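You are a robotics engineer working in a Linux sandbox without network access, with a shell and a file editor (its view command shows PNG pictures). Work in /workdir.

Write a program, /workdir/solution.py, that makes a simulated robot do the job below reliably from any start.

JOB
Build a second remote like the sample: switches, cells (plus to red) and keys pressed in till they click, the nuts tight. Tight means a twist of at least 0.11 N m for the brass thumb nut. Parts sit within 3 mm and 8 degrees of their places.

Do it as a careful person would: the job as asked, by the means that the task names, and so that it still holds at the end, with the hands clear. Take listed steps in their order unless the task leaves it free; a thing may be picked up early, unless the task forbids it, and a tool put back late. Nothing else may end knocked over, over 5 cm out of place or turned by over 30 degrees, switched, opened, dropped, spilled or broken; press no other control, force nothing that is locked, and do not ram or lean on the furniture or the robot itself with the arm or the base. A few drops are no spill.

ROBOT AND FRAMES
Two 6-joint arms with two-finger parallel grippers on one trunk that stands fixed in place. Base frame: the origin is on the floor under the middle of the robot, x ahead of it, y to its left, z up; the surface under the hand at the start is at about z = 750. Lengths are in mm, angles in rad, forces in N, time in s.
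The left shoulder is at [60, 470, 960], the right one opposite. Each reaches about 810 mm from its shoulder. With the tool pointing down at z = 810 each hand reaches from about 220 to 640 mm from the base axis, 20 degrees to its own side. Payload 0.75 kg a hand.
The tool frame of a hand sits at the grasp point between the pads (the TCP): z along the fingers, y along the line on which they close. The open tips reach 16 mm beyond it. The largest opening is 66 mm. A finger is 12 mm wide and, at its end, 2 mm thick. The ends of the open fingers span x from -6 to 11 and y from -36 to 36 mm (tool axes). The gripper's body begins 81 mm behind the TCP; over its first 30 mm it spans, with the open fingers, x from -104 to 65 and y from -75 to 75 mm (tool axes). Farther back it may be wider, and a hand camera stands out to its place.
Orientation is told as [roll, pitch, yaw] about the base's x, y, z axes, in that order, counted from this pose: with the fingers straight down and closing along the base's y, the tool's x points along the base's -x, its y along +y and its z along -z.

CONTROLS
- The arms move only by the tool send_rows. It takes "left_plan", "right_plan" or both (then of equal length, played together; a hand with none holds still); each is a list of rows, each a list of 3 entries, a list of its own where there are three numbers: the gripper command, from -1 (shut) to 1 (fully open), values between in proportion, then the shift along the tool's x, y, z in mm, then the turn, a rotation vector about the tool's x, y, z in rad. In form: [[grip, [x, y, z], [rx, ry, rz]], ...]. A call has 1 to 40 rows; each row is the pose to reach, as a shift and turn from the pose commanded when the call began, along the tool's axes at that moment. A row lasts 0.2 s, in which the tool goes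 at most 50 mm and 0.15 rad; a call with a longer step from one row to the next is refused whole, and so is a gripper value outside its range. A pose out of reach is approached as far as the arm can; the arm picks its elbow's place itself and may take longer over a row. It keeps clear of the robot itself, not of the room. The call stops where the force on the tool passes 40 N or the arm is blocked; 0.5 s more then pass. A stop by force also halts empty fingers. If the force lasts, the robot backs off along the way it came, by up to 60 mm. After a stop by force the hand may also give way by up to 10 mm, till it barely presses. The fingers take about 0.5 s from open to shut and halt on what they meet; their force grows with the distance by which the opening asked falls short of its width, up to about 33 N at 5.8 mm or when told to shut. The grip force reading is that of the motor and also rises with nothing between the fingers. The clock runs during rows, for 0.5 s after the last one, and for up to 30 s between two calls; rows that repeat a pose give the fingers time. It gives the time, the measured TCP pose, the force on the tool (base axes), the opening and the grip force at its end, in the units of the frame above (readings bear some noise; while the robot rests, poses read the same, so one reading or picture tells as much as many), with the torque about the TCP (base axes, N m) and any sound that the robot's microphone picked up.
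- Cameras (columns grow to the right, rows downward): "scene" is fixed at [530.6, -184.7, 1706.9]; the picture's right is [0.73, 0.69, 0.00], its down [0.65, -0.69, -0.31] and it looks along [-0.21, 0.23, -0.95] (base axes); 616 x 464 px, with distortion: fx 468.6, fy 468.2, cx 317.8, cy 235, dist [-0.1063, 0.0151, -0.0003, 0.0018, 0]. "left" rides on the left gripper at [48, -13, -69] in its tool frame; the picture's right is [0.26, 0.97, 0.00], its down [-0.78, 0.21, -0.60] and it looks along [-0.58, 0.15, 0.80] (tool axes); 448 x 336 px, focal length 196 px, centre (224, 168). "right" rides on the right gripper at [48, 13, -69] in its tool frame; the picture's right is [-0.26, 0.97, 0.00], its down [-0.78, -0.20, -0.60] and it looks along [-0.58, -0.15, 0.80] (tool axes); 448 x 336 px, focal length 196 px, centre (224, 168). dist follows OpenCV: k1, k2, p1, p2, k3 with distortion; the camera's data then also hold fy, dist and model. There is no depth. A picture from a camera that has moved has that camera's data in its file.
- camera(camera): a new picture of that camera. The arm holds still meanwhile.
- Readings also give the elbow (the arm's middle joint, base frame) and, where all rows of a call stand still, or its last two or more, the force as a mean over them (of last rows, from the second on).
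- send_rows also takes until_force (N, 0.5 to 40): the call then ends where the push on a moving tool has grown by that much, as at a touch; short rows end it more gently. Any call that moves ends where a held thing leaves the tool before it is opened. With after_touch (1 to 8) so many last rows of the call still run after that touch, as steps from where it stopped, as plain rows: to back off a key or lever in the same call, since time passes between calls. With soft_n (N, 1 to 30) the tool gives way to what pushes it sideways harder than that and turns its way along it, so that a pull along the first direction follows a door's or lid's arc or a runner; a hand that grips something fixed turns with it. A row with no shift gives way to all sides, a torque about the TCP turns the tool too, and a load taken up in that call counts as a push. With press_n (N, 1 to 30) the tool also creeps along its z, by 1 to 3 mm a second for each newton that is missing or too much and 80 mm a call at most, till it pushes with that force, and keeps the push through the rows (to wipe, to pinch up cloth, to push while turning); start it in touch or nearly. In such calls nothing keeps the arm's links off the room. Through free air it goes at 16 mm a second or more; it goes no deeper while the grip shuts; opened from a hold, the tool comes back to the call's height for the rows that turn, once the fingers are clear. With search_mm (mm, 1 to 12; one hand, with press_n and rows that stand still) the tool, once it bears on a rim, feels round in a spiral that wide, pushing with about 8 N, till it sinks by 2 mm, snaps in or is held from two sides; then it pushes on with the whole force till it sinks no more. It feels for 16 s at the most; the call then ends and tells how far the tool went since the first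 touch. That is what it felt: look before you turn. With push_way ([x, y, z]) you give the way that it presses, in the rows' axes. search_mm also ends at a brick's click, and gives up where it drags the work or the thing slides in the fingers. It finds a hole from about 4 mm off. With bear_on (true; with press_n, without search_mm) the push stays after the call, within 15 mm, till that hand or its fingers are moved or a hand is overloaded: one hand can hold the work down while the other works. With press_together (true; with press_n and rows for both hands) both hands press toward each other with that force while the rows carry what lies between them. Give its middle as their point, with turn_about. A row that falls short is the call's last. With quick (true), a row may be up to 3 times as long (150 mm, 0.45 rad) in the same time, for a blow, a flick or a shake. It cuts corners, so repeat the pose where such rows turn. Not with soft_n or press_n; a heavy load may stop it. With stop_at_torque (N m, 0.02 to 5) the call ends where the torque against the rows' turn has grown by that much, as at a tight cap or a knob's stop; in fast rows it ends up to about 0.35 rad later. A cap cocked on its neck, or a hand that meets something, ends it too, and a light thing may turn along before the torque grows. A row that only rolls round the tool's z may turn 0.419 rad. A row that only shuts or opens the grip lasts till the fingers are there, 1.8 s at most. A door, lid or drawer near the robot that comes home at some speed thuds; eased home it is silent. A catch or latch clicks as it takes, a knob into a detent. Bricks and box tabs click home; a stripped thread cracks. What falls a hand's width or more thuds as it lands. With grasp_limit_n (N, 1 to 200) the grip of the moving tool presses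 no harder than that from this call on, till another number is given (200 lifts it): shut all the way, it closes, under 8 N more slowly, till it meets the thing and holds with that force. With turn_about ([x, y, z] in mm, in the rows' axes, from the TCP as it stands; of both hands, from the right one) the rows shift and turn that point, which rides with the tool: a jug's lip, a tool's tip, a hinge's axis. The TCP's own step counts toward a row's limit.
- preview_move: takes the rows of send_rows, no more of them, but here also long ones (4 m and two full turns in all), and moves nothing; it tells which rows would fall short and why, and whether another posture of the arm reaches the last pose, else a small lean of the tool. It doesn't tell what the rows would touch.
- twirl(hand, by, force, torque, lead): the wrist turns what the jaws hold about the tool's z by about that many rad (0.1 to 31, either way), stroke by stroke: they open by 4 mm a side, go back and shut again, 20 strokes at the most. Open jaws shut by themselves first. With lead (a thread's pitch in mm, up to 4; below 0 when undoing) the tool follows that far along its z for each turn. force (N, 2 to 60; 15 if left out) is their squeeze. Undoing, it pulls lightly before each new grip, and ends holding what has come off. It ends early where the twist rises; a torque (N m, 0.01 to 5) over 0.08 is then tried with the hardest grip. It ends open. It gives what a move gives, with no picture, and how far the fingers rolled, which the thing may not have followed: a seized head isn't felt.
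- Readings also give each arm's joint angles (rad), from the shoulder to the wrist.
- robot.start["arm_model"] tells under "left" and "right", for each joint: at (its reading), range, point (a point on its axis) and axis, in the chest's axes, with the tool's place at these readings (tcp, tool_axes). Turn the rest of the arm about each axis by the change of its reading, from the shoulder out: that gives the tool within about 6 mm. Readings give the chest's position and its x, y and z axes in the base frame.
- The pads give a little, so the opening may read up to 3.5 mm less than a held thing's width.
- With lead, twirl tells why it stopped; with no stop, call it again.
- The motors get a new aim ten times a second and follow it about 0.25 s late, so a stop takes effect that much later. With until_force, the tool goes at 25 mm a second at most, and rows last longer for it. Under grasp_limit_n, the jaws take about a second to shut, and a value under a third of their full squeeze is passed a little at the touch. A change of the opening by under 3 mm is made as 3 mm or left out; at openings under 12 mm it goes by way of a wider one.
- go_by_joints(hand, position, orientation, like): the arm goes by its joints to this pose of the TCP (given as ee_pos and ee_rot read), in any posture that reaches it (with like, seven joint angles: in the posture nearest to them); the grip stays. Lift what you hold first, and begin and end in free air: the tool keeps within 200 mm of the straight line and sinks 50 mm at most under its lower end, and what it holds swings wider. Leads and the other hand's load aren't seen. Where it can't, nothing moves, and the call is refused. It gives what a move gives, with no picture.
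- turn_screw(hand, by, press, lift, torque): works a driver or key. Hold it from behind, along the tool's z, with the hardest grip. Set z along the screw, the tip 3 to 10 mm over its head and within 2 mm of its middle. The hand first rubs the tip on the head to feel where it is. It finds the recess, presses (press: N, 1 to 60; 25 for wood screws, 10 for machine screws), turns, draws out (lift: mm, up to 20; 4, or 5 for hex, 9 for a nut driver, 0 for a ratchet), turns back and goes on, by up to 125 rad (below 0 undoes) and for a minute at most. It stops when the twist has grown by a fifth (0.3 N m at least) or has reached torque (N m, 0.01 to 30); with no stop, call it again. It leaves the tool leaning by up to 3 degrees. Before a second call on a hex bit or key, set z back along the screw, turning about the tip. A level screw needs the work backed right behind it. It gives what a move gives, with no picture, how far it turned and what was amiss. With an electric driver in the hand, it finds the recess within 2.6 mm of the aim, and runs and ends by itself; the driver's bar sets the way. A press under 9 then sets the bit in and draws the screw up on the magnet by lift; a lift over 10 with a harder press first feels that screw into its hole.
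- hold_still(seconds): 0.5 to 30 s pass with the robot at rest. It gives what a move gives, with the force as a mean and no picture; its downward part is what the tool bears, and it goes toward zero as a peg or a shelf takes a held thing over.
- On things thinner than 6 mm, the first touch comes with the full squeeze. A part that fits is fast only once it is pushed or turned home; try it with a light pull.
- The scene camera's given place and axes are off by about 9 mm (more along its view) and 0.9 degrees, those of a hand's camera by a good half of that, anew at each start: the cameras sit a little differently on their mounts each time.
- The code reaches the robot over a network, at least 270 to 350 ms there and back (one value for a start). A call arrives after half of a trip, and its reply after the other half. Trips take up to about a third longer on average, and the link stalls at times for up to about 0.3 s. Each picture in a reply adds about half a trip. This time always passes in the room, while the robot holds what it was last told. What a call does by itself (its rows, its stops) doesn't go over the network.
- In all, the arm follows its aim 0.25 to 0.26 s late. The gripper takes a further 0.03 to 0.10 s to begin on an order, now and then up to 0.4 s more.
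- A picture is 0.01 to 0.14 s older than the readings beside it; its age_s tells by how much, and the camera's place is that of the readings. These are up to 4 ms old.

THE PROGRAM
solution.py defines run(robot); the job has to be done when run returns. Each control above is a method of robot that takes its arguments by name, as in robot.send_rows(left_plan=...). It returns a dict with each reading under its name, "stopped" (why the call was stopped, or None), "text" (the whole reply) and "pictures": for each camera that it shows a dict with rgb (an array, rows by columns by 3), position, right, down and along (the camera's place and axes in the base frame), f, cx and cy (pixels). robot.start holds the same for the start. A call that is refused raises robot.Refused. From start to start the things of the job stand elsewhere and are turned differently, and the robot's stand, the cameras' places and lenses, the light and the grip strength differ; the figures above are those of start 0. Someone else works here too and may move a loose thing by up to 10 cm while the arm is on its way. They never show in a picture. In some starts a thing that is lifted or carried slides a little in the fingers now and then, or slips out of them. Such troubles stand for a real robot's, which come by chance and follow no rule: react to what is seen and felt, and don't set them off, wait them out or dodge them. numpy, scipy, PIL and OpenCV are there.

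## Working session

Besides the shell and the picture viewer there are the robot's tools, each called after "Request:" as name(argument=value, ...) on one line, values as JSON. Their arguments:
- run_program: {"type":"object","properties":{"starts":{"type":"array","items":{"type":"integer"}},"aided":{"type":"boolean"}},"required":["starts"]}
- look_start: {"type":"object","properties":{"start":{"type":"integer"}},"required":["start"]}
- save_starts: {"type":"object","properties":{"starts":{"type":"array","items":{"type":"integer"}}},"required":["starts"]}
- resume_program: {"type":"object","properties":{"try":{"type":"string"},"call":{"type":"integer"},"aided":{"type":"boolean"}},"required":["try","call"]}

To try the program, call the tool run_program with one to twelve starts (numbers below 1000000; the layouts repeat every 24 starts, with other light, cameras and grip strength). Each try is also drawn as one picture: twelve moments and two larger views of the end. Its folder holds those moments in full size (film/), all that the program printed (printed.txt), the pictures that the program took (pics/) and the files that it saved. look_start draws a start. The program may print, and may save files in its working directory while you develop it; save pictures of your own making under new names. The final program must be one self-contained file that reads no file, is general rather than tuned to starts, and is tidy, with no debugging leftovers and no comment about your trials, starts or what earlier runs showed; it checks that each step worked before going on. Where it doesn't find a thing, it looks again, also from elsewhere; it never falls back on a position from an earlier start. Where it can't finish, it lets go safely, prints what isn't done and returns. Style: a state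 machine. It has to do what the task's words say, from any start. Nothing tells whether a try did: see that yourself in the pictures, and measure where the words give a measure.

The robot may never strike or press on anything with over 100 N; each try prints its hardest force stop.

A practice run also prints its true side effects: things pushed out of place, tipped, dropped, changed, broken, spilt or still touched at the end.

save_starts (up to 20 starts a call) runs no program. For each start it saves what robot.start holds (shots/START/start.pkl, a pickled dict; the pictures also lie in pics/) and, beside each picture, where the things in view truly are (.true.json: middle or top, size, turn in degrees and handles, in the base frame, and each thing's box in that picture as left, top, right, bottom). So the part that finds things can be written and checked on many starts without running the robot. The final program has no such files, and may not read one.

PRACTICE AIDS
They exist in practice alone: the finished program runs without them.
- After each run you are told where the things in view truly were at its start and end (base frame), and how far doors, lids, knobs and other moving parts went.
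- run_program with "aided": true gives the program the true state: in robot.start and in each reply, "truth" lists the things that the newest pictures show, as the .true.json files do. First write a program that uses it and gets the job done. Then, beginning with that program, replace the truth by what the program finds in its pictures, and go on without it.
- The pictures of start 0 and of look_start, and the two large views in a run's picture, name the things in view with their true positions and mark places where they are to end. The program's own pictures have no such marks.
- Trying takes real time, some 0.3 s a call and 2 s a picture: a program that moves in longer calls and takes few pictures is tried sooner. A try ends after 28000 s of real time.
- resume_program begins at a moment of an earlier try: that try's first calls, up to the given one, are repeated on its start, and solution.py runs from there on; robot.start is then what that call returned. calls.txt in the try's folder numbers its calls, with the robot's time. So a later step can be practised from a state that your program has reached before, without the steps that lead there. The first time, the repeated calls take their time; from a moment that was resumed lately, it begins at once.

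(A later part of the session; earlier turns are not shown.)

```bash
cd /workdir && cat src/80_job.py
```

```text
# ---------------------------------------------------------------------------- the job

class Fit:
    """How parts of one shape go into the case; the heights count from their seats."""

    def __init__(self, entry, inside, release=0., tilt=0., patience=7):
        self.entry = entry                      # where the part first meets the case
        self.inside = inside                    # below which it has surely found its way in
        self.release = release                  # how far the fingers take it without force
        self.tilt = tilt                        # by how much its +x end is raised on the way in
        self.patience = patience                # after how many misses it is taken anew


FITS = {SWITCH: Fit(5.9, 3.2), CELL: Fit(16.5, 8.3, 4., .14), PLATE: Fit(16., 3.), KEY: Fit(4.8, 2.4),
        NUT: Fit(11., 6.5, 4., patience=2)}
# A cell's way into its holder: the shift toward its plus end, the height, and by how much that end is raised.
CELL_PATH = [(3, 18.5, .2), (3, 11, .2), (-4, 10.7, .19), (-8, 7.3, .12), (-8.5, 5, .07)]
KINDS = ([(SWITCH, "black")] * 8 + [(CELL, "orange")] * 2 + [(PLATE, "pale green")]
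         + [(KEY, colour) for colour in KEY_COLOURS] + [(NUT, "brass")] * 2)
PITCH = .8                                      # of the studs' thread
STROKE = 2.8                                    # how far the wrist turns to either side
TIGHT = .15                                     # the twist to be felt on a nut after the turn has ended, in N m


def tilted(pose, tilt):
    """The pose with its +x end raised."""
    return stepped(pose, np.r_[0, 0, 0, tilt * np.cross(pose[:3, 0], Z)])


class Job:
    """A state machine: each state is a method that returns the next state, or None at the end."""
    MOST_SETBACKS, MOST_STEPS = 40, 1500

    def __init__(self, robot):
        self.robot, self.bench = robot, Bench()
        self.chance = np.random.default_rng(0)
        self.hands, self.hand = [Hand(robot, name) for name in ("left", "right")], None
        self.scene = robot.start["pictures"]["scene"]
        self.todo = None                        # the seats yet to be filled, in order: (shape, colour, seat)
        self.spots = None                       # what the next survey has to show, if not the whole bench
        self.part = self.plan = self.seat = None
        self.held = self.origin = None          # the part's pose in the hand, and the one that it was taken from
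        self.released = False                   # whether the part has been let go in its seat, and awaits its check
        self.strokes = 0                        # begun on the nut that is on its stud
        self.bare_stud = False                  # whether the last look missed that nut there
        self.twists = []                        # that the tight nuts have held
        self.home = self.stand = None           # the case's pose as others left it, and for the work on the nuts
        self.views = []
        self.failed, self.setbacks = None, 0

    def run(self):
        state, steps = self.set_up, 0
        while state:
            state, steps = self.step(self.give_up if steps == self.MOST_STEPS else state), steps + 1

    def step(self, state):
        try:
            return state()
        except (Setback, self.robot.Refused, ValueError, cv2.error) as trouble:     # the last two: a fit broke down
            print(f"Setback in {state.__name__}: {trouble}")
            self.failed, self.setbacks = state.__name__, self.setbacks + 1
            if state in (self.give_up, self.finish):
                return self.report
            return self.recover if self.setbacks < self.MOST_SETBACKS else self.give_up

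    # ------------------------------------------------------------------------ shared steps

    def use(self, hand):
        """Makes this the hand at work, with the other one out of its way."""
        if self.hand not in (None, hand):
            self.hand.park(self.bench.relief())
        self.hand = hand
        return hand

    def look(self):
        view = self.hand.look(self.bench.case)
        if self.bench.case.lost:
            raise Setback("the case is not where it was")
        return view

    def look_at_part(self, distance):
        """Adds a view of the part from another side."""
        part, relief = self.part, self.bench.relief()
        tool = self.hand.vantage(part.place, relief, self.views, distance, part.pose[:3, 0] * (part.shape is CELL))
        self.hand.travel(tool, relief, WIDEST)
        self.views.append(self.look())

    def match_part(self, span, margin=0.):
        """Moves the part to the pose near by that the views show best, if that is better by a margin."""
        part, views = self.part, self.views[::-1]
        if part.doubt:
            shapes = {shape for shape, colour, _ in self.todo if colour == part.colour}
            found, score = self.bench.identify(shapes, part.colour, views, part.place)
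        else:
            found, score = self.bench.match(part.shape, part.colour, views, part.place, span)
        if score <= part.likeness(views) + margin or self.bench.knows(found, part):
            return False
        part.shape = found.shape
        part.pose = levelled(found.pose, part.pose[:3, 0]) if part.shape is CELL else found.pose
        return True

    def wanted(self):
        """The shape and the colour of each part that is yet to be fitted."""
        return KINDS if self.todo is None else [(shape, colour) for shape, colour, _ in self.todo]

    def open_seats(self):
        return [seat for shape, colour, seat in self.todo if (shape, colour) == (self.part.shape, self.part.colour)]

    def make_plan(self):
        part, fit = self.part, FITS[self.part.shape]
        seats = np.array([tilted(self.bench.case.pose @ seat, fit.tilt) for seat in self.open_seats()])
        seats = shifted(seats, fit.release * Z)
        self.plan = plan_move(part.shape, part.pose, seats, self.hands, self.bench.relief(part))

    def is_due(self, part):
        return part.shape is self.todo[0][0]

    def best_placed(self, place):
        return min(self.hands, key=lambda hand: hand.stretch(place))

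    def survey_round(self, place):
        self.spots = spots_round(place)
        return self.survey

    def hold(self, held):
        """Notes how the part lies in the fingers; None if they are empty."""
        self.held, self.hand.load = held, np.zeros((0, 3))
        if held is not None:
            self.hand.load = carry(held, np.vstack([self.part.shape.corners, self.part.shape.points]))

    def room(self, tool):
        """By how much the hand, with the part in its fingers, could sink from this pose."""
        return self.bench.relief(self.part).room(tool, self.plan.width + 2, 0)

    def can_go(self, tool):
        return self.hand.reaches(tool) and self.room(tool) > -2

    def has_slipped(self):
        return self.held is not None and self.hand.opening < self.plan.width - 4

    def regard(self, doubt):
        """Looks how the part lies in the fingers now."""
        part, view = self.part, self.look()
        if self.has_slipped():
            raise Setback(f"the {part.shape.name} has slipped out")
        self.hold(fit_held(part.shape, part.layer, view, self.hand.tool, self.held, doubt))
        part.pose = self.hand.tool @ self.held

    def close_fingers(self, tool, up, width):
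        """Comes down round a thing and grips it."""
        hand = self.hand
        hand.move(shifted(tool, 7 * up), 7)
        hand.settle(shifted(tool, 7 * up), (.8, .8, 2))
        hand.move(tool, 3)
        hand.settle(tool, (1, 1, 1))
        if hand.miss(tool)[:2].max() > 2.5 or hand.tool[2, 3] > tool[2, 3] + 3:
            raise Setback("the fingers do not get down round the part")
        opening = hand.grip
        hand.set_grip(0, 3)
        if not width - 4 < hand.opening < width + 2:
            hand.set_grip(opening, 2)
            raise Setback("the fingers missed the part")

    def let_go(self, play, rise=24):
        """Opens the fingers till they hold nothing, and takes them straight up."""
        hand = self.hand
        hand.relax()
        hand.set_grip(min(self.plan.width + play, WIDEST), 2)
        if hand.squeeze > 3:
            hand.set_grip(min(hand.opening + 4, WIDEST), 2)
        self.hold(None)
        hand.move(shifted(hand.tool, rise * Z), 5)

    def find_free_spot(self):
        """Plans to put the part in the fingers on a free spot, or else on the one that it came from."""
        opening = min(self.plan.width + self.plan.play, WIDEST)
        goal = plan_rest(self.part.shape, self.held, self.hand, opening, self.bench.relief(self.part))
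        self.plan.goal, self.plan.seat = self.origin if goal is None else goal, None

    def carry_to_spot(self):
        tool = self.plan.goal @ inverse(self.held)
        self.hand.travel(shifted(tool, (15 - min(self.room(tool), 0)) * Z), self.bench.relief(self.part))

    def lay_on_spot(self):
        part, hand, goal = self.part, self.hand, self.plan.goal @ inverse(self.held)
        if not self.can_go(goal):               # the part has slid in the fingers, and goes down as it hangs
            feet = carry(np.array([hand.tool @ self.held, self.plan.goal]), part.shape.corners)[..., 2].min(1)
            goal = shifted(hand.tool, -min(feet[0] - feet[1], self.room(hand.tool) + 1) * Z)
        hand.move(shifted(goal, 4 * Z), 6)
        hand.lower(shifted(goal, -.3 * Z))
        part.pose, part.hinders = laid_flat(part.shape, hand.tool @ self.held), False
        self.let_go(self.plan.play)

    def over_seat(self, height):
        """The tool pose that holds the part this high over its seat; after each miss it aims a little elsewhere."""
        count = self.part.misses % 10
        aside = .5 * np.sqrt(count) * np.array([np.cos(2.4 * count), np.sin(2.4 * count),
                                                .7 * np.sin(4.1 * count) / self.part.shape.radius])
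        seat = tilted(level_stepped(self.bench.case.pose @ self.seat, aside), FITS[self.part.shape].tilt)
        return shifted(seat @ inverse(self.held), height * Z)

    def check_grip(self):
        """Makes sure that the part can go into its seat as it lies in the fingers."""
        seated = self.over_seat(FITS[self.part.shape].release)
        if not self.can_go(seated) or -seated[2, 2] < STEEPEST_FIT - .05:
            raise Setback(f"the {self.part.shape.name} has slid too far in the fingers")

    def height(self):
        """How high the part in the fingers is over its seat."""
        return (self.hand.tool @ self.held)[2, 3] - self.seat[2, 3]

    def press_till_click(self, forces):
        hand = self.hand
        for force in forces:
            if not hand.clicked and hand.force[2] < 31:
                hand.press(force)
        self.bench.case.unsettle(2)

    def bear_on_nut(self, force):
        """Presses on the nut in the fingers, and holds the case in its place by it."""
        aside = self.stand @ self.seat - self.hand.tool @ self.held
        self.hand.press(force, np.clip(aside[:2, 3], -3, 3))

    def follow_part(self):
        """Notes where the fingers have taken the part, and the case with it."""
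        case = self.bench.case
        self.part.pose = self.hand.tool @ self.held
        case.pose = shifted(case.pose, (self.part.pose - case.pose @ self.seat)[:3, 3] * [1, 1, 0])
        case.unsettle(2)

    def elbow_bends(self, cases):
        """For each hand, pose of the case and nut yet to be turned: the elbow's angle over that nut."""
        places = carry(cases, [seat[:3, 3] + 30 * Z for shape, _, seat in self.todo if shape is NUT])
        return np.array([hand.elbow_bend(places) for hand in self.hands])

    def drag_case(self, goal):
        """Takes the case by its plate, or else by a post, and draws it over the board to a pose."""
        case, relief = self.bench.case, self.bench.relief()
        plates = np.array([part.seat for part in self.bench.parts if part.shape is PLATE and part.seat is not None])
        handles = (GRIPS[PLATE], plates) if len(plates) else (POST_GRIPS, POSTS)
        hand, grip, width = plan_drag(*handles, case.pose, goal, self.hands, relief)
        opening = min(width + handles[0].play, WIDEST)
        self.use(hand).travel(shifted(case.pose @ grip, 28 * Z), relief, opening)
        self.look()
        self.close_fingers(case.pose @ grip, Z, width)
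        grip = inverse(case.pose) @ hand.tool
        hand.lower(shifted(hand.tool, Z), shifted(goal @ grip, Z), goal @ grip, pace=3)
        hand.relax()
        moved = step_between(case.pose, hand.tool @ inverse(grip))
        case.pose = level_stepped(case.pose, moved[[0, 1, 5]])
        case.unsettle(3)
        hand.set_grip(opening, 2)
        hand.move(shifted(hand.tool, 30 * Z), 5)
        self.look()

    # ------------------------------------------------------------------------ the states: finding things

    def set_up(self):
        """Finds the board, and where each hand and its camera truly are."""
        if self.failed:
            for hand in self.hands:
                hand.follow(np.linspace(hand.joints, hand.PARKED, 25))
            self.hand, self.scene = None, self.robot.camera(camera="scene")["pictures"]["scene"]
        board = locate_board(self.scene)
        for hand in self.hands:
            self.use(hand).calibrate(board, self.bench.relief())
        if np.linalg.norm(np.subtract(*(hand.calibration.board[:2, 3] for hand in self.hands))) > 55:
            raise Setback("the hands do not agree on where the board is")
        return self.survey

    def survey(self):
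        """Takes pictures of the spots in question and finds the things in them."""
        spots = np.vstack([BENCH_SPOTS, *map(spots_round, self.bench.haunts)]) if self.spots is None else self.spots
        self.spots, views = None, []
        relief, worker = self.bench.relief(), self.hand
        plans = survey_plan(self.hands, spots, 3, 185, self.chance)
        for hand in sorted(self.hands, key=lambda hand: hand is not worker):
            tools = list(plans[hand])
            while tools:
                tool = tools.pop(hand.effort(np.array(tools)).argmin())
                self.use(hand).travel(tool, relief, None if len(hand.load) else WIDEST)
                views.append(hand.look())
        at_work = self.part if self.held is not None or self.released or self.strokes else None
        before = self.bench.case
        self.bench.take_stock(views, self.wanted(), at_work)
        if self.todo is None:
            kinds = KINDS[:11] + [(KEY, colour) for colour in self.bench.order] + KINDS[15:]
            seats = SWITCH_SEATS + CELL_SEATS + [PLATE_SEAT] + KEY_SEATS + NUT_SEATS
            self.todo = [(*kind, seat) for kind, seat in zip(kinds, seats)]
        if self.home is None or not self.strokes and np.linalg.norm((self.bench.case.pose - before.pose)[:, 3]) > 30:
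            self.home = self.bench.case.pose
        if not at_work:
            return self.choose
< truncated lines 296-362 >
...rn self.choose
        self.bench.lose(part)
        for other in self.bench.parts:
            other.hinders = other.gap_to(part) < 16
        raise Setback(f"no hand can take and fit the {part.colour} {part.shape.name}")

    # ------------------------------------------------------------------------ the states: moving a part

    def take(self):
        """Grips the part as planned, after a last look at it, and lifts it."""
        part, plan = self.part, self.plan
        hand, opening = self.use(plan.hand), min(plan.width + plan.play, WIDEST)
        tool = part.pose @ plan.grip
        up = unit(Z - tool[2, 1] * tool[:3, 1])
        hand.travel(shifted(tool, 20 * up), self.bench.relief(), opening)
        self.views.append(view := self.look())
        part.pose = polish(part.shape, part.layer, self.views + [view], part.pose, spread(.7, .02))
        if part.likeness([view]) < .3 - .1 * part.setbacks:
            raise Setback(f"the {part.shape.name} is no longer under the fingers")
        if part.likeness(self.views) < .95 and self.match_part(6, .06):
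            self.make_plan()
            return self.take if self.plan else self.choose
        hand.heard, part.misses = "", 0
        self.close_fingers(part.pose @ plan.grip, up, plan.width)
        self.origin = part.pose
        self.hold(squeezed(inverse(hand.tool) @ part.pose, inverse(plan.grip)))
        if hand.clicked:                        # it lay in a seat, and the fingers have pushed it home
            case = self.bench.case.pose
            self.seat = min(self.open_seats(), key=lambda seat: np.linalg.norm((case @ seat)[:3, 3] - part.place))
            return self.release
        hand.move(shifted(hand.tool, 22 * up), 6)
        if plan.seat is None:
            return self.put_down
        if not self.is_due(part) or part.shape is CELL and part.polarity < .9:
            return self.set_aside
        seat = self.open_seats()[plan.seat]
        self.seat = seat @ nearest_like(part.shape, inverse(self.bench.case.pose @ seat) @ plan.goal)
        if part.shape is PLATE:                 # its edges show best here, over the white board
            self.regard(.7)
        return self.bring

    def set_aside(self):
        """Gives up this way to the seat."""
        self.find_free_spot()
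        return self.put_down

    def put_down(self):
        """Puts the part down, to take it anew."""
        self.carry_to_spot()
        self.regard(.7)
        self.lay_on_spot()
        return self.inspect

    def bring(self):
        """Brings the part over its seat, high enough to be clear of the case wherever that stands."""
        part, hand = self.part, self.hand
        if part.shape is NUT:                   # with the camera toward the case
            seats = self.seat @ GRIPS[NUT].likes
            tools = self.bench.case.pose @ seats @ inverse(self.held)
            outward = unit(tools[:, :3, 3] - self.bench.case.pose[:3, 3])
            self.seat = seats[(hand.strain(tools) - (tools[:, :3, 0] * outward).sum(1)).argmin()]
        bottom = carry(self.seat, part.shape.corners)[:, 2].min()
        hand.travel(self.over_seat(STUD_TOP + 9 - bottom), self.bench.relief(part))
        self.regard(.25 if part.shape is PLATE else .7)
        return self.aim

    # ------------------------------------------------------------------------ the states: fitting a part

    def aim(self):
        """Holds the part just over its seat, by what the camera shows of both."""
        part, hand, fit = self.part, self.hand, FITS[self.part.shape]
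        self.check_grip()
        hand.move(self.over_seat(fit.entry + 3.5), 6)
        self.regard(.25 if part.shape is PLATE else .5)
        self.check_grip()
        if part.shape is CELL:
            return self.tilt_in
        hand.settle(self.over_seat(fit.entry + 2.5), (.4, .4, 1.5))
        return self.insert

    def tilt_in(self):
        """Sets the cell's minus end in first, and holds it against its wall while the plus end sinks."""
        hand, seat = self.hand, self.bench.case.pose @ self.seat
        above, against, *onward = (shifted(tilted(seat, tilt), shift * seat[:3, 0] + height * Z) @ inverse(self.held)
                                   for shift, height, tilt in CELL_PATH)
        hand.move(above)
        hand.settle(above, (.7, 1, 1.5))
        hand.move(against, 2)
        hand.settle(against, (.7, 1, .7))
        hand.lower(*onward, pace=1.2)
        if self.height() > FITS[CELL].inside:
            hand.lower(shifted(hand.tool, (5 - self.height()) * Z))
        self.follow_part()
        if self.height() > FITS[CELL].inside:
            raise Setback("the cell does not go in")
        return self.release

    def insert(self):
        """Lowers the part, and lifts it again if it stands on the rim."""
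        part, hand, fit = self.part, self.hand, FITS[self.part.shape]
        hand.lower(self.over_seat(fit.entry - 4.3))
        if self.height() < fit.entry - 2.2 and not hand.clicked:
            hand.lower(shifted(hand.tool, (fit.release - self.height() - .5) * Z))
        self.bench.case.unsettle(1.5)
        if hand.clicked or self.height() < fit.inside:
            return self.press if part.shape in (SWITCH, KEY) else self.release
        hand.relax()
        if hand.clicked:
            return self.release
        part.misses += 1
        hand.move(shifted(hand.tool, (fit.entry + 4 - self.height()) * Z), 3)
        if part.misses >= fit.patience + 2 * part.setbacks:
            raise Setback(f"the {part.shape.name} does not go in")
        return self.aim

    def press(self):
        """Presses the part home in the fingers."""
        self.press_till_click((8, 13, 18, 22))
        return self.release

    def release(self):
        """Lets go of the part in its seat."""
        part, hand = self.part, self.hand
        part.pose = hand.tool @ self.held
        self.let_go(TIGHT_PLAY)
        if part.shape is NUT:
            self.strokes = 1
            return self.grip_nut
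        self.released = True
        return self.confirm

    def confirm(self):
        """The plate is checked by sight, every other part by its click."""
        if self.part.shape is PLATE:
            return self.check_plate
        return self.record if self.hand.clicked else self.poke

    def poke(self):
        """Presses the part home with the finger tips; one that stays too high is taken anew."""
        hand, part = self.hand, self.part
        self.look()
        seat = self.bench.case.pose @ self.seat
        top = seat[2, 3] + (6 if part.shape is KEY else part.shape.corners[:, 2].max())
        turns, leans = box((-np.pi / 2, np.pi / 2), np.arange(-.4, .41, .1), [0]).T[:2]
        axes = tool_axes(np.arctan2(seat[1, 0], seat[0, 0]) + turns, leans)
        tools = frame(np.r_[seat[:2, 3], top] - axes @ TIP, axes)
        tool = tools[(.3 * hand.effort(tools) + hand.strain(tools) + 3 * np.abs(leans)).argmin()]
        hand.travel(shifted(tool, 14 * Z), self.bench.relief(), 13)
        self.look()
        hand.move(shifted(tool, 6 * Z), 4)
        hand.settle(shifted(tool, 6 * Z), (.7, .7, 2))
        hand.lower(tool)
        self.press_till_click((8, 14, 20))
        if hand.tool[2, 3] < tool[2, 3] + 4:
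            self.press_till_click((25, 29))
        hand.relax()
        hand.move(shifted(hand.tool, 24 * Z), 5)
        if not hand.clicked:
            raise Setback(f"the {part.shape.name} does not click in")
        return self.record

    def check_plate(self):
        """Looks how the plate lies on its posts, since the keys have to follow its slots."""
        part, case, self.views = self.part, self.bench.case, []
        part.pose, case.solids = case.pose @ self.seat, [CASE_BASE, carry(self.seat, PLATE.corners)]
        for _ in range(2):
            self.look_at_part(140)
        part.pose = case.pose @ self.seat
        if part.likeness(self.views) < .25:
            case.solids = [CASE_BASE]
            raise Setback("the plate does not lie on its posts")
        for view in self.views:
            view.free &= plain_background(view, case.pose)
        seat = inverse(case.pose) @ polish(PLATE, part.layer, self.views, part.pose, level_doubt(.8, .01))
        self.todo = [(shape, colour, seat @ inverse(self.seat) @ goal if shape is KEY else goal)
                     for shape, colour, goal in self.todo]
        self.seat, case.solids = seat, [CASE_BASE, carry(seat, PLATE.corners)]
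        return self.record

    def turn_nut(self):
        """Turns the nut by one stroke of the wrist, in small steps once it is near the plate."""
        hand = self.hand
        free = (self.height() - 1.6) * 2 * np.pi / PITCH
        self.bear_on_nut(6)
        twists = [0]
        while (left := STROKE + hand.side * hand.joints[5]) > .05:
            turn = min(left, np.clip(free, .11, 1.2))
            hand.roll(turn, .145)
            free -= turn
            twists.append(hand.twist)
            if max(twists[-1] - .04, np.mean(twists[-2:])) > .11:
                return self.tighten
        return self.swing_back

    def tighten(self):
        """Bears down on the nut, so that the case holds against the twist, and feels whether it is tight."""
        self.bear_on_nut(10)
        twists = []
        while len(twists) < 3 or len(twists) < 10 and np.mean(twists[-3:]) < TIGHT + .04:
            self.hand.roll(.03, .145)
            twists.append(self.hand.twist)
        twist = max(np.mean(twists[-3:]), np.mean(twists[-5:]))
        if twist < TIGHT:
            return self.turn_nut
        self.twists.append(twist)
        self.follow_part()
        self.bench.case.swing(self.part.place, -.05)
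        self.let_go(TIGHT_PLAY)
        return self.record

    def swing_back(self):
        """Lets go of the nut and turns the wrist back over it."""
        self.follow_part()
        self.let_go(TIGHT_PLAY, 8)
        self.hand.roll(self.hand.side * self.hand.joints[5] - STROKE, .4)
        self.strokes += 1
        return self.grip_nut if self.strokes < 20 else self.give_up

    def grip_nut(self):
        """Takes the nut on its stud with the tool along the stud and the wrist turned back."""
        part, place = self.part, (self.bench.case.pose @ self.seat)[:3, 3]
        hand = self.use(self.best_placed(place))
        if hand.elbow_bend(place + 30 * Z) < .5:
            return self.draw_case_near
        above = hand.upright(place + 32 * Z, STROKE)
        if (np.abs(step_between(hand.tool, above)) > [6, 6, 15, .2, .2, .2]).any():
            hand.travel(above, self.bench.relief(), self.plan.width + TIGHT_PLAY)
        view = self.look()
        seat = self.bench.case.pose @ self.seat
        self.bare_stud = likeness(NUT, part.layer, view, shifted(seat, np.outer(np.arange(12), Z)), 1.6).max() < .2
        guess = frame(np.r_[seat[:2, 3], part.place[2]])
        part.pose = polish(NUT, part.layer, [view], guess, spread([.4, .4, 2], .003), (4, 3, 2))
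        self.close_fingers(hand.upright(part.place + 18 * Z, STROKE), Z, self.plan.width)
        self.hold(inverse(hand.tool) @ part.pose)
        self.bare_stud = False
        return self.turn_nut

    def draw_case_near(self):
        """Draws the case to where a hand can point straight down at each stud."""
        stands, distances = self.bench.stands()
        lack = np.maximum(.68 - self.elbow_bends(stands).max(0).min(-1), 0)
        self.stand = stands[(1000 * lack + distances).argmin()]
        self.drag_case(self.stand)
        return self.grip_nut if self.strokes else self.choose

    def check_case(self):
        """Looks at the finished remote, and draws it back to its place if it is off that."""
        case, relief = self.bench.case, self.bench.relief()
        self.hand.travel(self.hand.vantage(case.pose[:3, 3], relief, distance=170), relief, WIDEST)
        self.look()
        off = step_between(case.pose, self.home)
        if np.linalg.norm(off[:2]) > 25 or abs(off[5]) > .25:
            self.drag_case(self.home)
        return self.finish

    def record(self):
        """Notes that the part is in its seat."""
        self.part.seat, self.released, self.strokes, self.bench.leniency = self.seat, False, 0, 0.
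        self.todo = [(shape, colour, seat) for shape, colour, seat in self.todo
                     if shape is not self.part.shape or np.linalg.norm(seat[:3, 3] - self.seat[:3, 3]) > 8]
        return self.choose

    # ------------------------------------------------------------------------ the states: trouble and the end

    def recover(self):
        """Takes the hand up after a setback, and picks the way to go on."""
        hand, part = self.hand, self.part
        if self.failed == "set_up" or self.todo is None:
            return self.set_up if self.failed == "set_up" else self.survey
        if part:
            part.setbacks += 1
        slipped = self.has_slipped()
        if self.failed in ("insert", "press") and self.held is not None and not slipped:
            if self.height() < FITS[part.shape].inside:
                return self.release
        if hand.grip == 0 and (slipped or self.strokes or self.held is None):
            hand.relax()
            hand.set_grip(min(hand.opening + TIGHT_PLAY, WIDEST), 2)
            self.hold(None)
        if hand.tool[2, 3] < 80:
            hand.relax()
            hand.move(shifted(hand.tool, 22 * Z), 5)
        if self.bare_stud:                      # neither seen nor felt: the nut has come off
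            self.strokes, self.bare_stud = 0, False
        if self.bench.case.lost or not part or self.failed == "survey":
            return self.survey
        if self.strokes:
            return self.grip_nut
        if slipped:
            part.pose = hand.tool
            self.bench.lose(part)
            return self.survey_round(part.place)
        if self.held is not None:
            return self.set_aside
        if self.released:
            self.released = False
            return self.record if hand.clicked else self.inspect
        return self.survey_round(part.place)

    def give_up(self):
        """Puts down what the hand holds."""
        if self.held is not None:
            if not self.strokes and not self.has_slipped():
                self.find_free_spot()
                self.carry_to_spot()
                self.lay_on_spot()
            else:
                self.let_go(TIGHT_PLAY)
        return self.finish

    def finish(self):
        """Takes the hand clear of the work."""
        if self.hand and self.hand.calibration:
            self.hand.park(self.bench.relief())
        return self.report

    def report(self):
        left = Counter(f"{colour} {shape.name}" for shape, colour in self.wanted())
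        if left:
            print("Not fitted: " + ", ".join(f"{count} x {name}" for name, count in left.items()))
        else:
            print("The remote is built; its nuts held " + " and ".join(f"{twist:.2f} N m" for twist in self.twists))
```

```bash
cd /workdir && sed -n 290,366p src/80_job.py; cat src/75_bench.py
```

```text
            seats = SWITCH_SEATS + CELL_SEATS + [PLATE_SEAT] + KEY_SEATS + NUT_SEATS
            self.todo = [(*kind, seat) for kind, seat in zip(kinds, seats)]
        if self.home is None or not self.strokes and np.linalg.norm((self.bench.case.pose - before.pose)[:, 3]) > 30:
            self.home = self.bench.case.pose
        if not at_work:
            return self.choose
        if self.strokes:
            return self.grip_nut
        self.use(self.plan.hand)
        return self.confirm if self.released else self.set_aside if self.plan.seat is None else self.bring

    def choose(self):
        """Picks the next part: switches, cells, the plate, keys, nuts; but first what is urgent or in doubt."""
        case = self.bench.case.pose
        if not self.todo:
            return self.check_case
        if self.todo[0][0] is NUT:
            self.stand = case
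            if self.elbow_bends(case).max(0).min() < .58:
                return self.draw_case_near
        loose = [part for part in self.bench.parts if part.seat is None and (part.shape, part.colour) in self.wanted()
                 and (self.is_due(part) or part.urgent or part.doubt)]
        loose.sort(key=lambda part: (part.setbacks // 2, not part.urgent, part.doubt or 1, part.setbacks,
                                     np.linalg.norm(part.place - case[:3, 3])))
        for self.part in loose:
            if self.part.doubt:
                self.use(self.best_placed(self.part.place))
                return self.inspect
            self.make_plan()
            if self.plan:
                self.use(self.plan.hand)
                return self.inspect
        self.part = next(filter(self.is_due, loose), None)
        if self.part:
            return self.make_room
        self.bench.leniency = min(self.bench.leniency + .04, .16)
        raise Setback(f"no {self.todo[0][0].name} is in sight")

    def inspect(self):
        """Looks at the part from near by, and from more sides while it is not plain just how it lies."""
        part, self.views = self.part, []
        self.look_at_part(max(125, 2 * part.shape.radius))
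        least = (.5 if part.colour == "black" else .6) - self.bench.leniency
        for distance, enough in ((125, .95), (100, .88), (100, least)):
            self.look_at_part(max(distance, 2 * part.shape.radius))
            for span in (6, 16):
                self.match_part(span)
                if part.likeness(self.views) > .95:
                    break
            if part.likeness(self.views) > enough:
                if part.doubt:
                    part.doubt = 0.
                    return self.choose
                if part.shape is CELL:
                    part.orient(self.views)
                self.make_plan()
                return self.take if self.plan and (self.is_due(part) or part.urgent) else self.choose
        self.bench.lose(part)
        if part.doubt:
            return self.choose
        raise Setback(f"the {part.colour} {part.shape.name} is not where it was")

    def make_room(self):
        """Draws the case toward a hand if that opens a way to fit the part, or else has its neighbours moved."""
        part, case, (stands, distances) = self.part, self.bench.case, self.bench.stands()
        pose, seat = case.pose, self.open_seats()[0][:3, 3]
        for hand, caution in itertools.product(self.hands, (.012, .002)):
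            case.pose = stand = stands[(hand.stretch(carry(stands, [seat])[:, 0]) + caution * distances ** 2).argmin()]
            self.make_plan()
            case.pose = pose
            if self.plan:
                self.drag_case(stand)
                return self.choose
        self.bench.lose(part)
        for other in self.bench.parts:
            other.hinders = other.gap_to(part) < 16
        raise Setback(f"no hand can take and fit the {part.colour} {part.shape.name}")


# ---------------------------------------------------------------------------- what stands on the bench

def place_at(x, y, z, turn=0.):
    return frame([x, y, z], spin(turn * Z))


SWITCH_SEATS = [place_at(x, y, CASE_FLOOR + 8) for y in SOCKET_Y for x in SOCKET_X]
CELL_SEATS = [place_at(HOLDER_X, y + .9, CASE_FLOOR + 7.6, -np.pi / 2) for y in HOLDER_Y]
PLATE_SEAT = place_at(PLATE_X, 0, POST_TOP + 2.5, np.pi / 2)
KEY_SEATS = [place_at(PLATE_X, y, POST_TOP + 9) for y in SOCKET_Y]
NUT_SEATS = [place_at(PLATE_X, y, POST_TOP + 12.3) for y in POST_Y]
POSTS = np.array([place_at(PLATE_X, y, POST_TOP - 7) for y in POST_Y])
CASE_PIECES = ([box((-55, 55), (-92, 92), [CASE_FLOOR])] + CASE_WALLS
               + [box((x - 16, x + 16), (y - 7, y + 7), [SOCKET_RIM]) for x in SOCKET_X for y in SOCKET_Y]
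               + [corners * [1.8, 1, 1] - [.8 * HOLDER_X, 0, 0] for corners, _ in CASE_LABELS]
               + [drum(radius, 0, top) + [PLATE_X, y, 0]
                  for y in POST_Y for radius, top in ((6.5, POST_TOP), (4, STUD_TOP))])
SAMPLE_PIECES = [box((-57, 57), (-94, 94), [26]), box((-14, 46), (-90, 90), [50])]
# What a part lies on or between at first, in its own frame.
PROPS = {PLATE: [box((x - 5, x + 5), (-35, 35), [-2.5]) for x in (-33, 33)],
         CELL: [box((-16, 16), (y - 2, y + 2), [-3.1]) for y in (-9.2, 9.2)]}
SURE = .65                                      # the likeness above which a find is no mere shadow
BENCH_SPOTS = box(np.linspace(-135, 140, 12), np.linspace(-445, 420, 36), [0])


class Part:
    def __init__(self, shape, colour, pose):
        self.shape, self.colour, self.pose = shape, colour, pose
        self.layer = LAYERS[colour]
        self.seat = None                        # its pose in the case, once it is fitted
        self.setbacks = self.misses = 0
        self.doubt = 0.                         # above 0 while it may be a mere shadow
        self.hinders = False                    # whether it keeps the fingers off another part
        self.polarity = 0.                      # for a cell: how clearly its plus end is known to lie toward +x

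    @property
    def place(self):
        return self.pose[:3, 3]

    @property
    def corners(self):
        return carry(self.pose, self.shape.corners)

    @property
    def urgent(self):
        """Whether it is to be moved at once, as it is in the way or off the board toward the table's edge."""
        return (self.hinders or self.place[0] < -BOARD[0]) and not self.doubt and self.setbacks < 2

    def orient(self, views):
        """Turns a cell's pose the right way round; its ends can be told apart only off the case."""
        pose = levelled(self.pose, self.pose[:3, 0])
        evidence = self.polarity + plus_evidence(views, pose) * (pose[2, 3] < CASE_FLOOR)
        self.pose, self.polarity = levelled(pose, np.copysign(1, evidence) * pose[:3, 0]), min(abs(evidence), 1.5)

    def covers(self, place):
        return (np.abs(carry(inverse(self.pose), [place])[0]) < self.shape.corners.max(0) + 2).all()

    def gap_to(self, other):
        return cdist(*(carry(part.pose, part.shape.points)[:, :2] for part in (self, other))).min()

    def likeness(self, views):
        return mean_likeness(self.shape, self.layer, views, self.pose[None])[0]


def spots_round(place):
    """The spots to which a part may have rolled or been moved."""
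    spots = np.r_[place[:2], 0] + box(*[np.arange(-125, 126, 25)] * 2, [0])
    return spots[(np.linalg.norm(spots[:, :2] - place[:2], axis=1) < 130) & (spots[:, 0] > BENCH_SPOTS[:, 0].min())]


def plain_background(view, case):
    """The pixels in which the clear plate lies before the board or before a switch, not before the case."""
    plain = ~hull_mask(view.project(carry(case, CASE_BASE * 1.03)), view.free.shape)
    for seat in SWITCH_SEATS:
        plain |= hull_mask(view.project(carry(case @ seat, box((-13, 13), (-4, 4), (0, 7.5)))), view.free.shape)
    return plain


class Mosaic:
    """The bench from straight above, pieced together from views; it keeps track of what is accounted for."""
    CELL, LOW, HIGH = 2., np.array([-150, -560]), np.array([220, 560])

    def __init__(self, views, ground):
        cells = np.moveaxis(np.mgrid[self.LOW[0]:self.HIGH[0]:self.CELL, self.LOW[1]:self.HIGH[1]:self.CELL], 0, -1)
        self.points = np.dstack([cells, blurred(np.float32(ground(np.dstack([cells, cells[..., 0]]))), 4) + 6])
        at_end = np.abs(np.abs(cells[..., 1]) - BOARD[1]) < 14
        stack = []
        for view in views:
            pixels = view.project(self.points)
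            seen = view.shows(pixels) & (np.linalg.norm(self.points - view.position, axis=-1) < 290)
            seen = cv2.erode(np.uint8(seen), np.ones((5, 5))) > 0
            across, along = np.abs(np.gradient(blurred(view.sample(view.layer("shade"), pixels), .5)))
            edges = np.minimum(np.where(at_end, across * (np.abs(cells[..., 0]) < BOARD[0] - 10), along), .16) * seen
            spots = cv2.dilate(np.clip(np.maximum(view.layer("rivet"), view.layer("button")), 0, 1), np.ones((11, 11)))
            detail = blurred(np.float32(edges), 2.6) / .07 + view.sample(spots, pixels)
            layers = np.dstack([view.sample(view.rgb / view.white, pixels), detail])
            stack.append(np.float16(np.where(seen[..., None], layers, 99)))
            view.layers.clear()
        stack = np.sort(stack, 0)
        count = (stack[..., :1] < 99).sum(0, keepdims=True)
        middle = sum(np.take_along_axis(stack, index // 2, 0)[0] for index in (np.maximum(count - 1, 0), count)) / 2
        self.seen = count[0, ..., 0] > 0
        self.colours, self.detail = np.float32(middle[..., :3]), np.float32(middle[..., 3])
        self.open = np.uint8(self.seen)

    def close(self, corners, margin):
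        """Takes the ground under a convex piece for accounted for."""
        hull = cv2.convexHull(np.int32((corners[:, :2] - self.LOW) / self.CELL + .5)[:, ::-1].copy())
        cv2.fillConvexPoly(self.open, hull, 0)
        cv2.polylines(self.open, [hull], True, 0, int(2 * margin / self.CELL + 1))

    def mask(self, colour):
        return np.float32(is_colour(self.colours, colour) & (self.open > 0))

    def oblong(self, half):
        """The pose of the best pale green oblong of this size, or None."""
        pattern = oblong_pattern(np.array(half), self.CELL)
        size = int(np.hypot(*pattern.shape)) | 1
        evidence = self.mask("pale green") + .6 * sum(self.mask(colour) for colour in KEY_COLOURS[:3] + ("orange",))
        best = .3 * pattern[pattern > 0].sum(), None
        for turn in range(0, 180, 2):
            warp = cv2.getRotationMatrix2D((np.array(pattern.shape[::-1]) - 1) / 2, turn, 1)
            warp[:, 2] += (size - np.array(pattern.shape[::-1])) / 2
            turned = cv2.warpAffine(pattern, warp, (size, size))
            scores = cv2.filter2D(evidence, -1, turned, borderType=cv2.BORDER_CONSTANT)
            _, score, _, (column, row) = cv2.minMaxLoc(scores)
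            if score > best[0]:
                best = score, place_at(*self.points[row, column, :2], 0, np.radians(turn))
        return best[1]

    def blob(self, colour, handicap):
        """The middle of the best patch of this colour, or None."""
        evidence = self.mask(colour)
        if colour == "black":
            evidence *= np.minimum(self.detail + terrain(self.points) / -TABLE * .5, 1.5) / 1.2
        _, height, _, (column, row) = cv2.minMaxLoc(blurred(evidence, 3) * self.open * (1 - handicap))
        return self.points[row, column] if height > .3 else None


def fit_case(views, pose):
    """Fits a case to the views, either way round; None if its labels do not show."""
    fits = []
    for turn in (0, np.pi):
        fitted = pose @ place_at(0, 0, 0, turn)
        for margin in (6, 4, 2, 2):
            rows = np.vstack([case_marks(view, fitted, [CASE_BASE], fitted[:3, 3], margin) for view in views])[:, 6:]
            step, _ = robust_solve(rows[:, :3], rows[:, 3], rows[:, 4], np.diag([25, 25, .01]), np.zeros(3), (3, 2, 1))
            fitted = level_stepped(fitted, step)
        fits.append(fitted)
    return next((Case(pose) for pose in fits if label_share(views, pose) > .6), None)


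def key_order(views, case):
    """The colours of the keys on a case, and how well they show."""
    tops = [carry(case.pose @ seat, box(np.arange(-18, 19, 4), (-3, 0, 3), [6])) for seat in KEY_SEATS]
    shares = [{colour: colour_share(views_of(views, top.mean(0), 10) or views, top, colour) for colour in KEY_COLOURS}
              for top in tops]
    return max(((order, np.mean([share[colour] for share, colour in zip(shares, order)]))
                for order in itertools.permutations(KEY_COLOURS)), key=lambda fit: fit[1])


class Bench:
    """What is known of the case, the sample and the parts."""

    def __init__(self):
        self.case = self.sample = self.order = None
        self.parts, self.clutter = [], []
        self.haunts = []                        # where parts that are missing were last seen
        self.leniency = 0.                      # how much less of a likeness will do, while a part stays missing

    def lose(self, part):
        if part in self.parts:
            self.parts.remove(part)
            self.haunts += [] if part.doubt else [part.place]

    def knows(self, find, but=None):
        """Whether a find lies where a known part does."""
        return any(part.covers(find.place) or find.covers(part.place) for part in self.parts if part is not but)

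    def remoteness(self, points):
        """A handicap for what lies well off the board, among things that are no part of the job."""
        off_board = (np.abs(points[..., :2] - [10, 0]) - BOARD - 30).max(-1)
        off_haunts = [np.maximum(np.linalg.norm((points - haunt)[..., :2], axis=-1) - 100, 7) for haunt in self.haunts]
        return np.clip(np.min([off_board] + off_haunts, 0) / 50, 0, .45)

    def pieces(self):
        """The pieces of the case and of what is fitted to it."""
        fitted = [part for part in self.parts if part.seat is not None]
        for part in fitted:
            part.pose = self.case.pose @ part.seat
        return [carry(self.case.pose, piece) for piece in CASE_PIECES if self.case] + [part.corners for part in fitted]

    def relief(self, without=None):
        if not (self.case and self.sample):
            return Relief([box((-150, 150), (-460, 460), [62])])
        loose = [part for part in self.parts if part.seat is None]
        return Relief(self.pieces() + self.surroundings(without), [part.place for part in loose])

    def surroundings(self, without=None):
        """The pieces of all that stands round the case."""
        return (self.clutter + [carry(self.sample.pose, piece) for piece in SAMPLE_PIECES]
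                + [part.corners for part in self.parts if part.seat is None and part is not without])

    def stands(self):
        """The poses on the board to which the case can be drawn without meeting anything, and how far off they are."""
        shifts = box(np.arange(-48, 49, 4), np.arange(-72, 73, 4), [0])
        base = carry(self.case.pose, box(np.linspace(-55, 55, 12), np.linspace(-92, 92, 20), [0]))
        relief = Relief(self.surroundings())
        blocked = [(np.abs(relief.gaps(base + share * shifts[:, None], 4)) > .5).sum(1) for share in (0, .5, 1)]
        shifts = shifts[np.maximum(blocked[1], blocked[2]) <= blocked[0]]
        return shifted(self.case.pose, shifts), np.linalg.norm(shifts, axis=1)

    def identify(self, shapes, colour, views, place):
        """The part of any of these shapes that best fits the views round a place, and its likeness."""
        finds = []
        for shape in sorted(shapes, key=lambda shape: shape.radius):
            if not finds or finds[-1][1] < .9:
                finds.append(self.match(shape, colour, views, place, shape.radius * (.7 if colour == "black" else .45)))
        return max(finds, key=lambda find: find[1])

    def match(self, shape, colour, views, place, span):
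        """The part of this kind that best fits the views within a span of a place, and its likeness."""
        ground = Relief(self.pieces()).under if self.case.lies_under(place, 5) else terrain
        pose, score = match(shape, LAYERS[colour], views, place, span, ground)
        if shape is PLATE:                      # it goes on the way round that it lies
            pose = pose @ frame(axes=spin(np.pi * Z * (pose[:3, 0] @ self.case.pose[:3, 1] < 0)))
            pose = pose @ frame(axes=spin(np.pi * X * (pose[2, 2] < 0)))
        return Part(shape, colour, pose), score

    def find_cases(self, views):
        """Finds the case and the sample anew, unless the views agree with where they were."""
        known = [case for case in (self.case, self.sample)
                 if case and not case.lost and not label_share(views, case.pose) < .55]
        mosaic = Mosaic(views, terrain)
        for case in known:
            mosaic.close(carry(case.pose, CASE_BASE), 2)
        for _ in range(4):
            if len(known) == 2 or (pose := mosaic.oblong(CASE_BASE.max(0)[:2])) is None:
                break
            mosaic.close(carry(pose, CASE_BASE), 2)
            if found := fit_case(views, pose):
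                order, share = key_order(views, found)
                if self.case in known or (self.sample not in known and share > .4):
                    self.sample, self.order = found, self.order or order
                else:
                    found.solids = self.case.solids if self.case else found.solids
                    self.case = found
                known.append(found)
        if not (self.case and self.sample) or self.case.lost:
            raise Setback("the case and the sample are not both in sight")

    def take_stock(self, views, kinds, at_work):
        """Finds the case, the sample and the loose parts of these kinds (shape, colour) that the views show."""
        self.find_cases(views)
        mosaic = Mosaic(views, Relief(self.pieces()).under)
        mosaic.close(carry(self.sample.pose, CASE_BASE), 12)
        for part in list(self.parts):
            near = views_of(views, part.place, 15)
            if part.seat is None and part is not at_work and len(near) > 1 and (part.doubt or part.likeness(near) < .3):
                self.lose(part)
            else:
                mosaic.close(part.corners, 4)
        loose = [(part.shape, part.colour) for part in self.parts if part.seat is None and not part.doubt]
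        missing = Counter(kinds) - Counter(loose)
        for colour in sorted({colour for _, colour in missing}, key=lambda colour: (colour == "black", colour)):
            shapes = {shape for shape, of in kinds if of == colour}
            finds = self.candidates(views, mosaic, colour, shapes, sum(missing[shape, colour] for shape in shapes))
            for part, score in sorted(finds, key=lambda find: -find[1]):
                part.doubt = max(SURE - score, 0) * (colour == "black")
                wanted = any(missing[shape, colour] > 0 for shape in (shapes if part.doubt else [part.shape]))
                if wanted and score > .4 - self.leniency and not self.knows(part):
                    missing[part.shape, colour] -= not part.doubt
                    if part.shape is CELL:
                        part.pose = levelled(part.pose, part.pose[:3, 0])
                    self.parts.append(part)
                    self.clutter += [carry(laid_flat(part.shape, part.pose), prop)
                                     for prop in PROPS.get(part.shape, [])]
        if not +missing:
            self.haunts = []

    def candidates(self, views, mosaic, colour, shapes, count):
        """Finds (part, likeness) among the patches of this colour, till so many of them are sure."""
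        if colour == "pale green":
            opened = mosaic.open.copy()
            mosaic.close(carry(self.case.pose, CASE_BASE), 2)
            pose, mosaic.open = mosaic.oblong(PLATE.corners.max(0)[:2]), opened
            if pose is not None and (near := views_of(views, pose[:3, 3], 60)):
                yield self.match(PLATE, colour, near, pose[:3, 3], 3)
            return
        handicap = self.remoteness(mosaic.points)
        for _ in range(26):
            if count == 0 or (place := mosaic.blob(colour, handicap)) is None:
                return
            mosaic.close(place + drum(5, 0, 0), 3)
            if near := views_of(views, place, 15):
                part, score = self.identify(shapes, colour, near, place)
                score -= self.remoteness(part.place) + .25 / len(near) ** 2
                if score > SURE - .1 and not self.knows(part):
                    mosaic.close(part.corners, 5)
                    count -= score > SURE
                yield part, score
```

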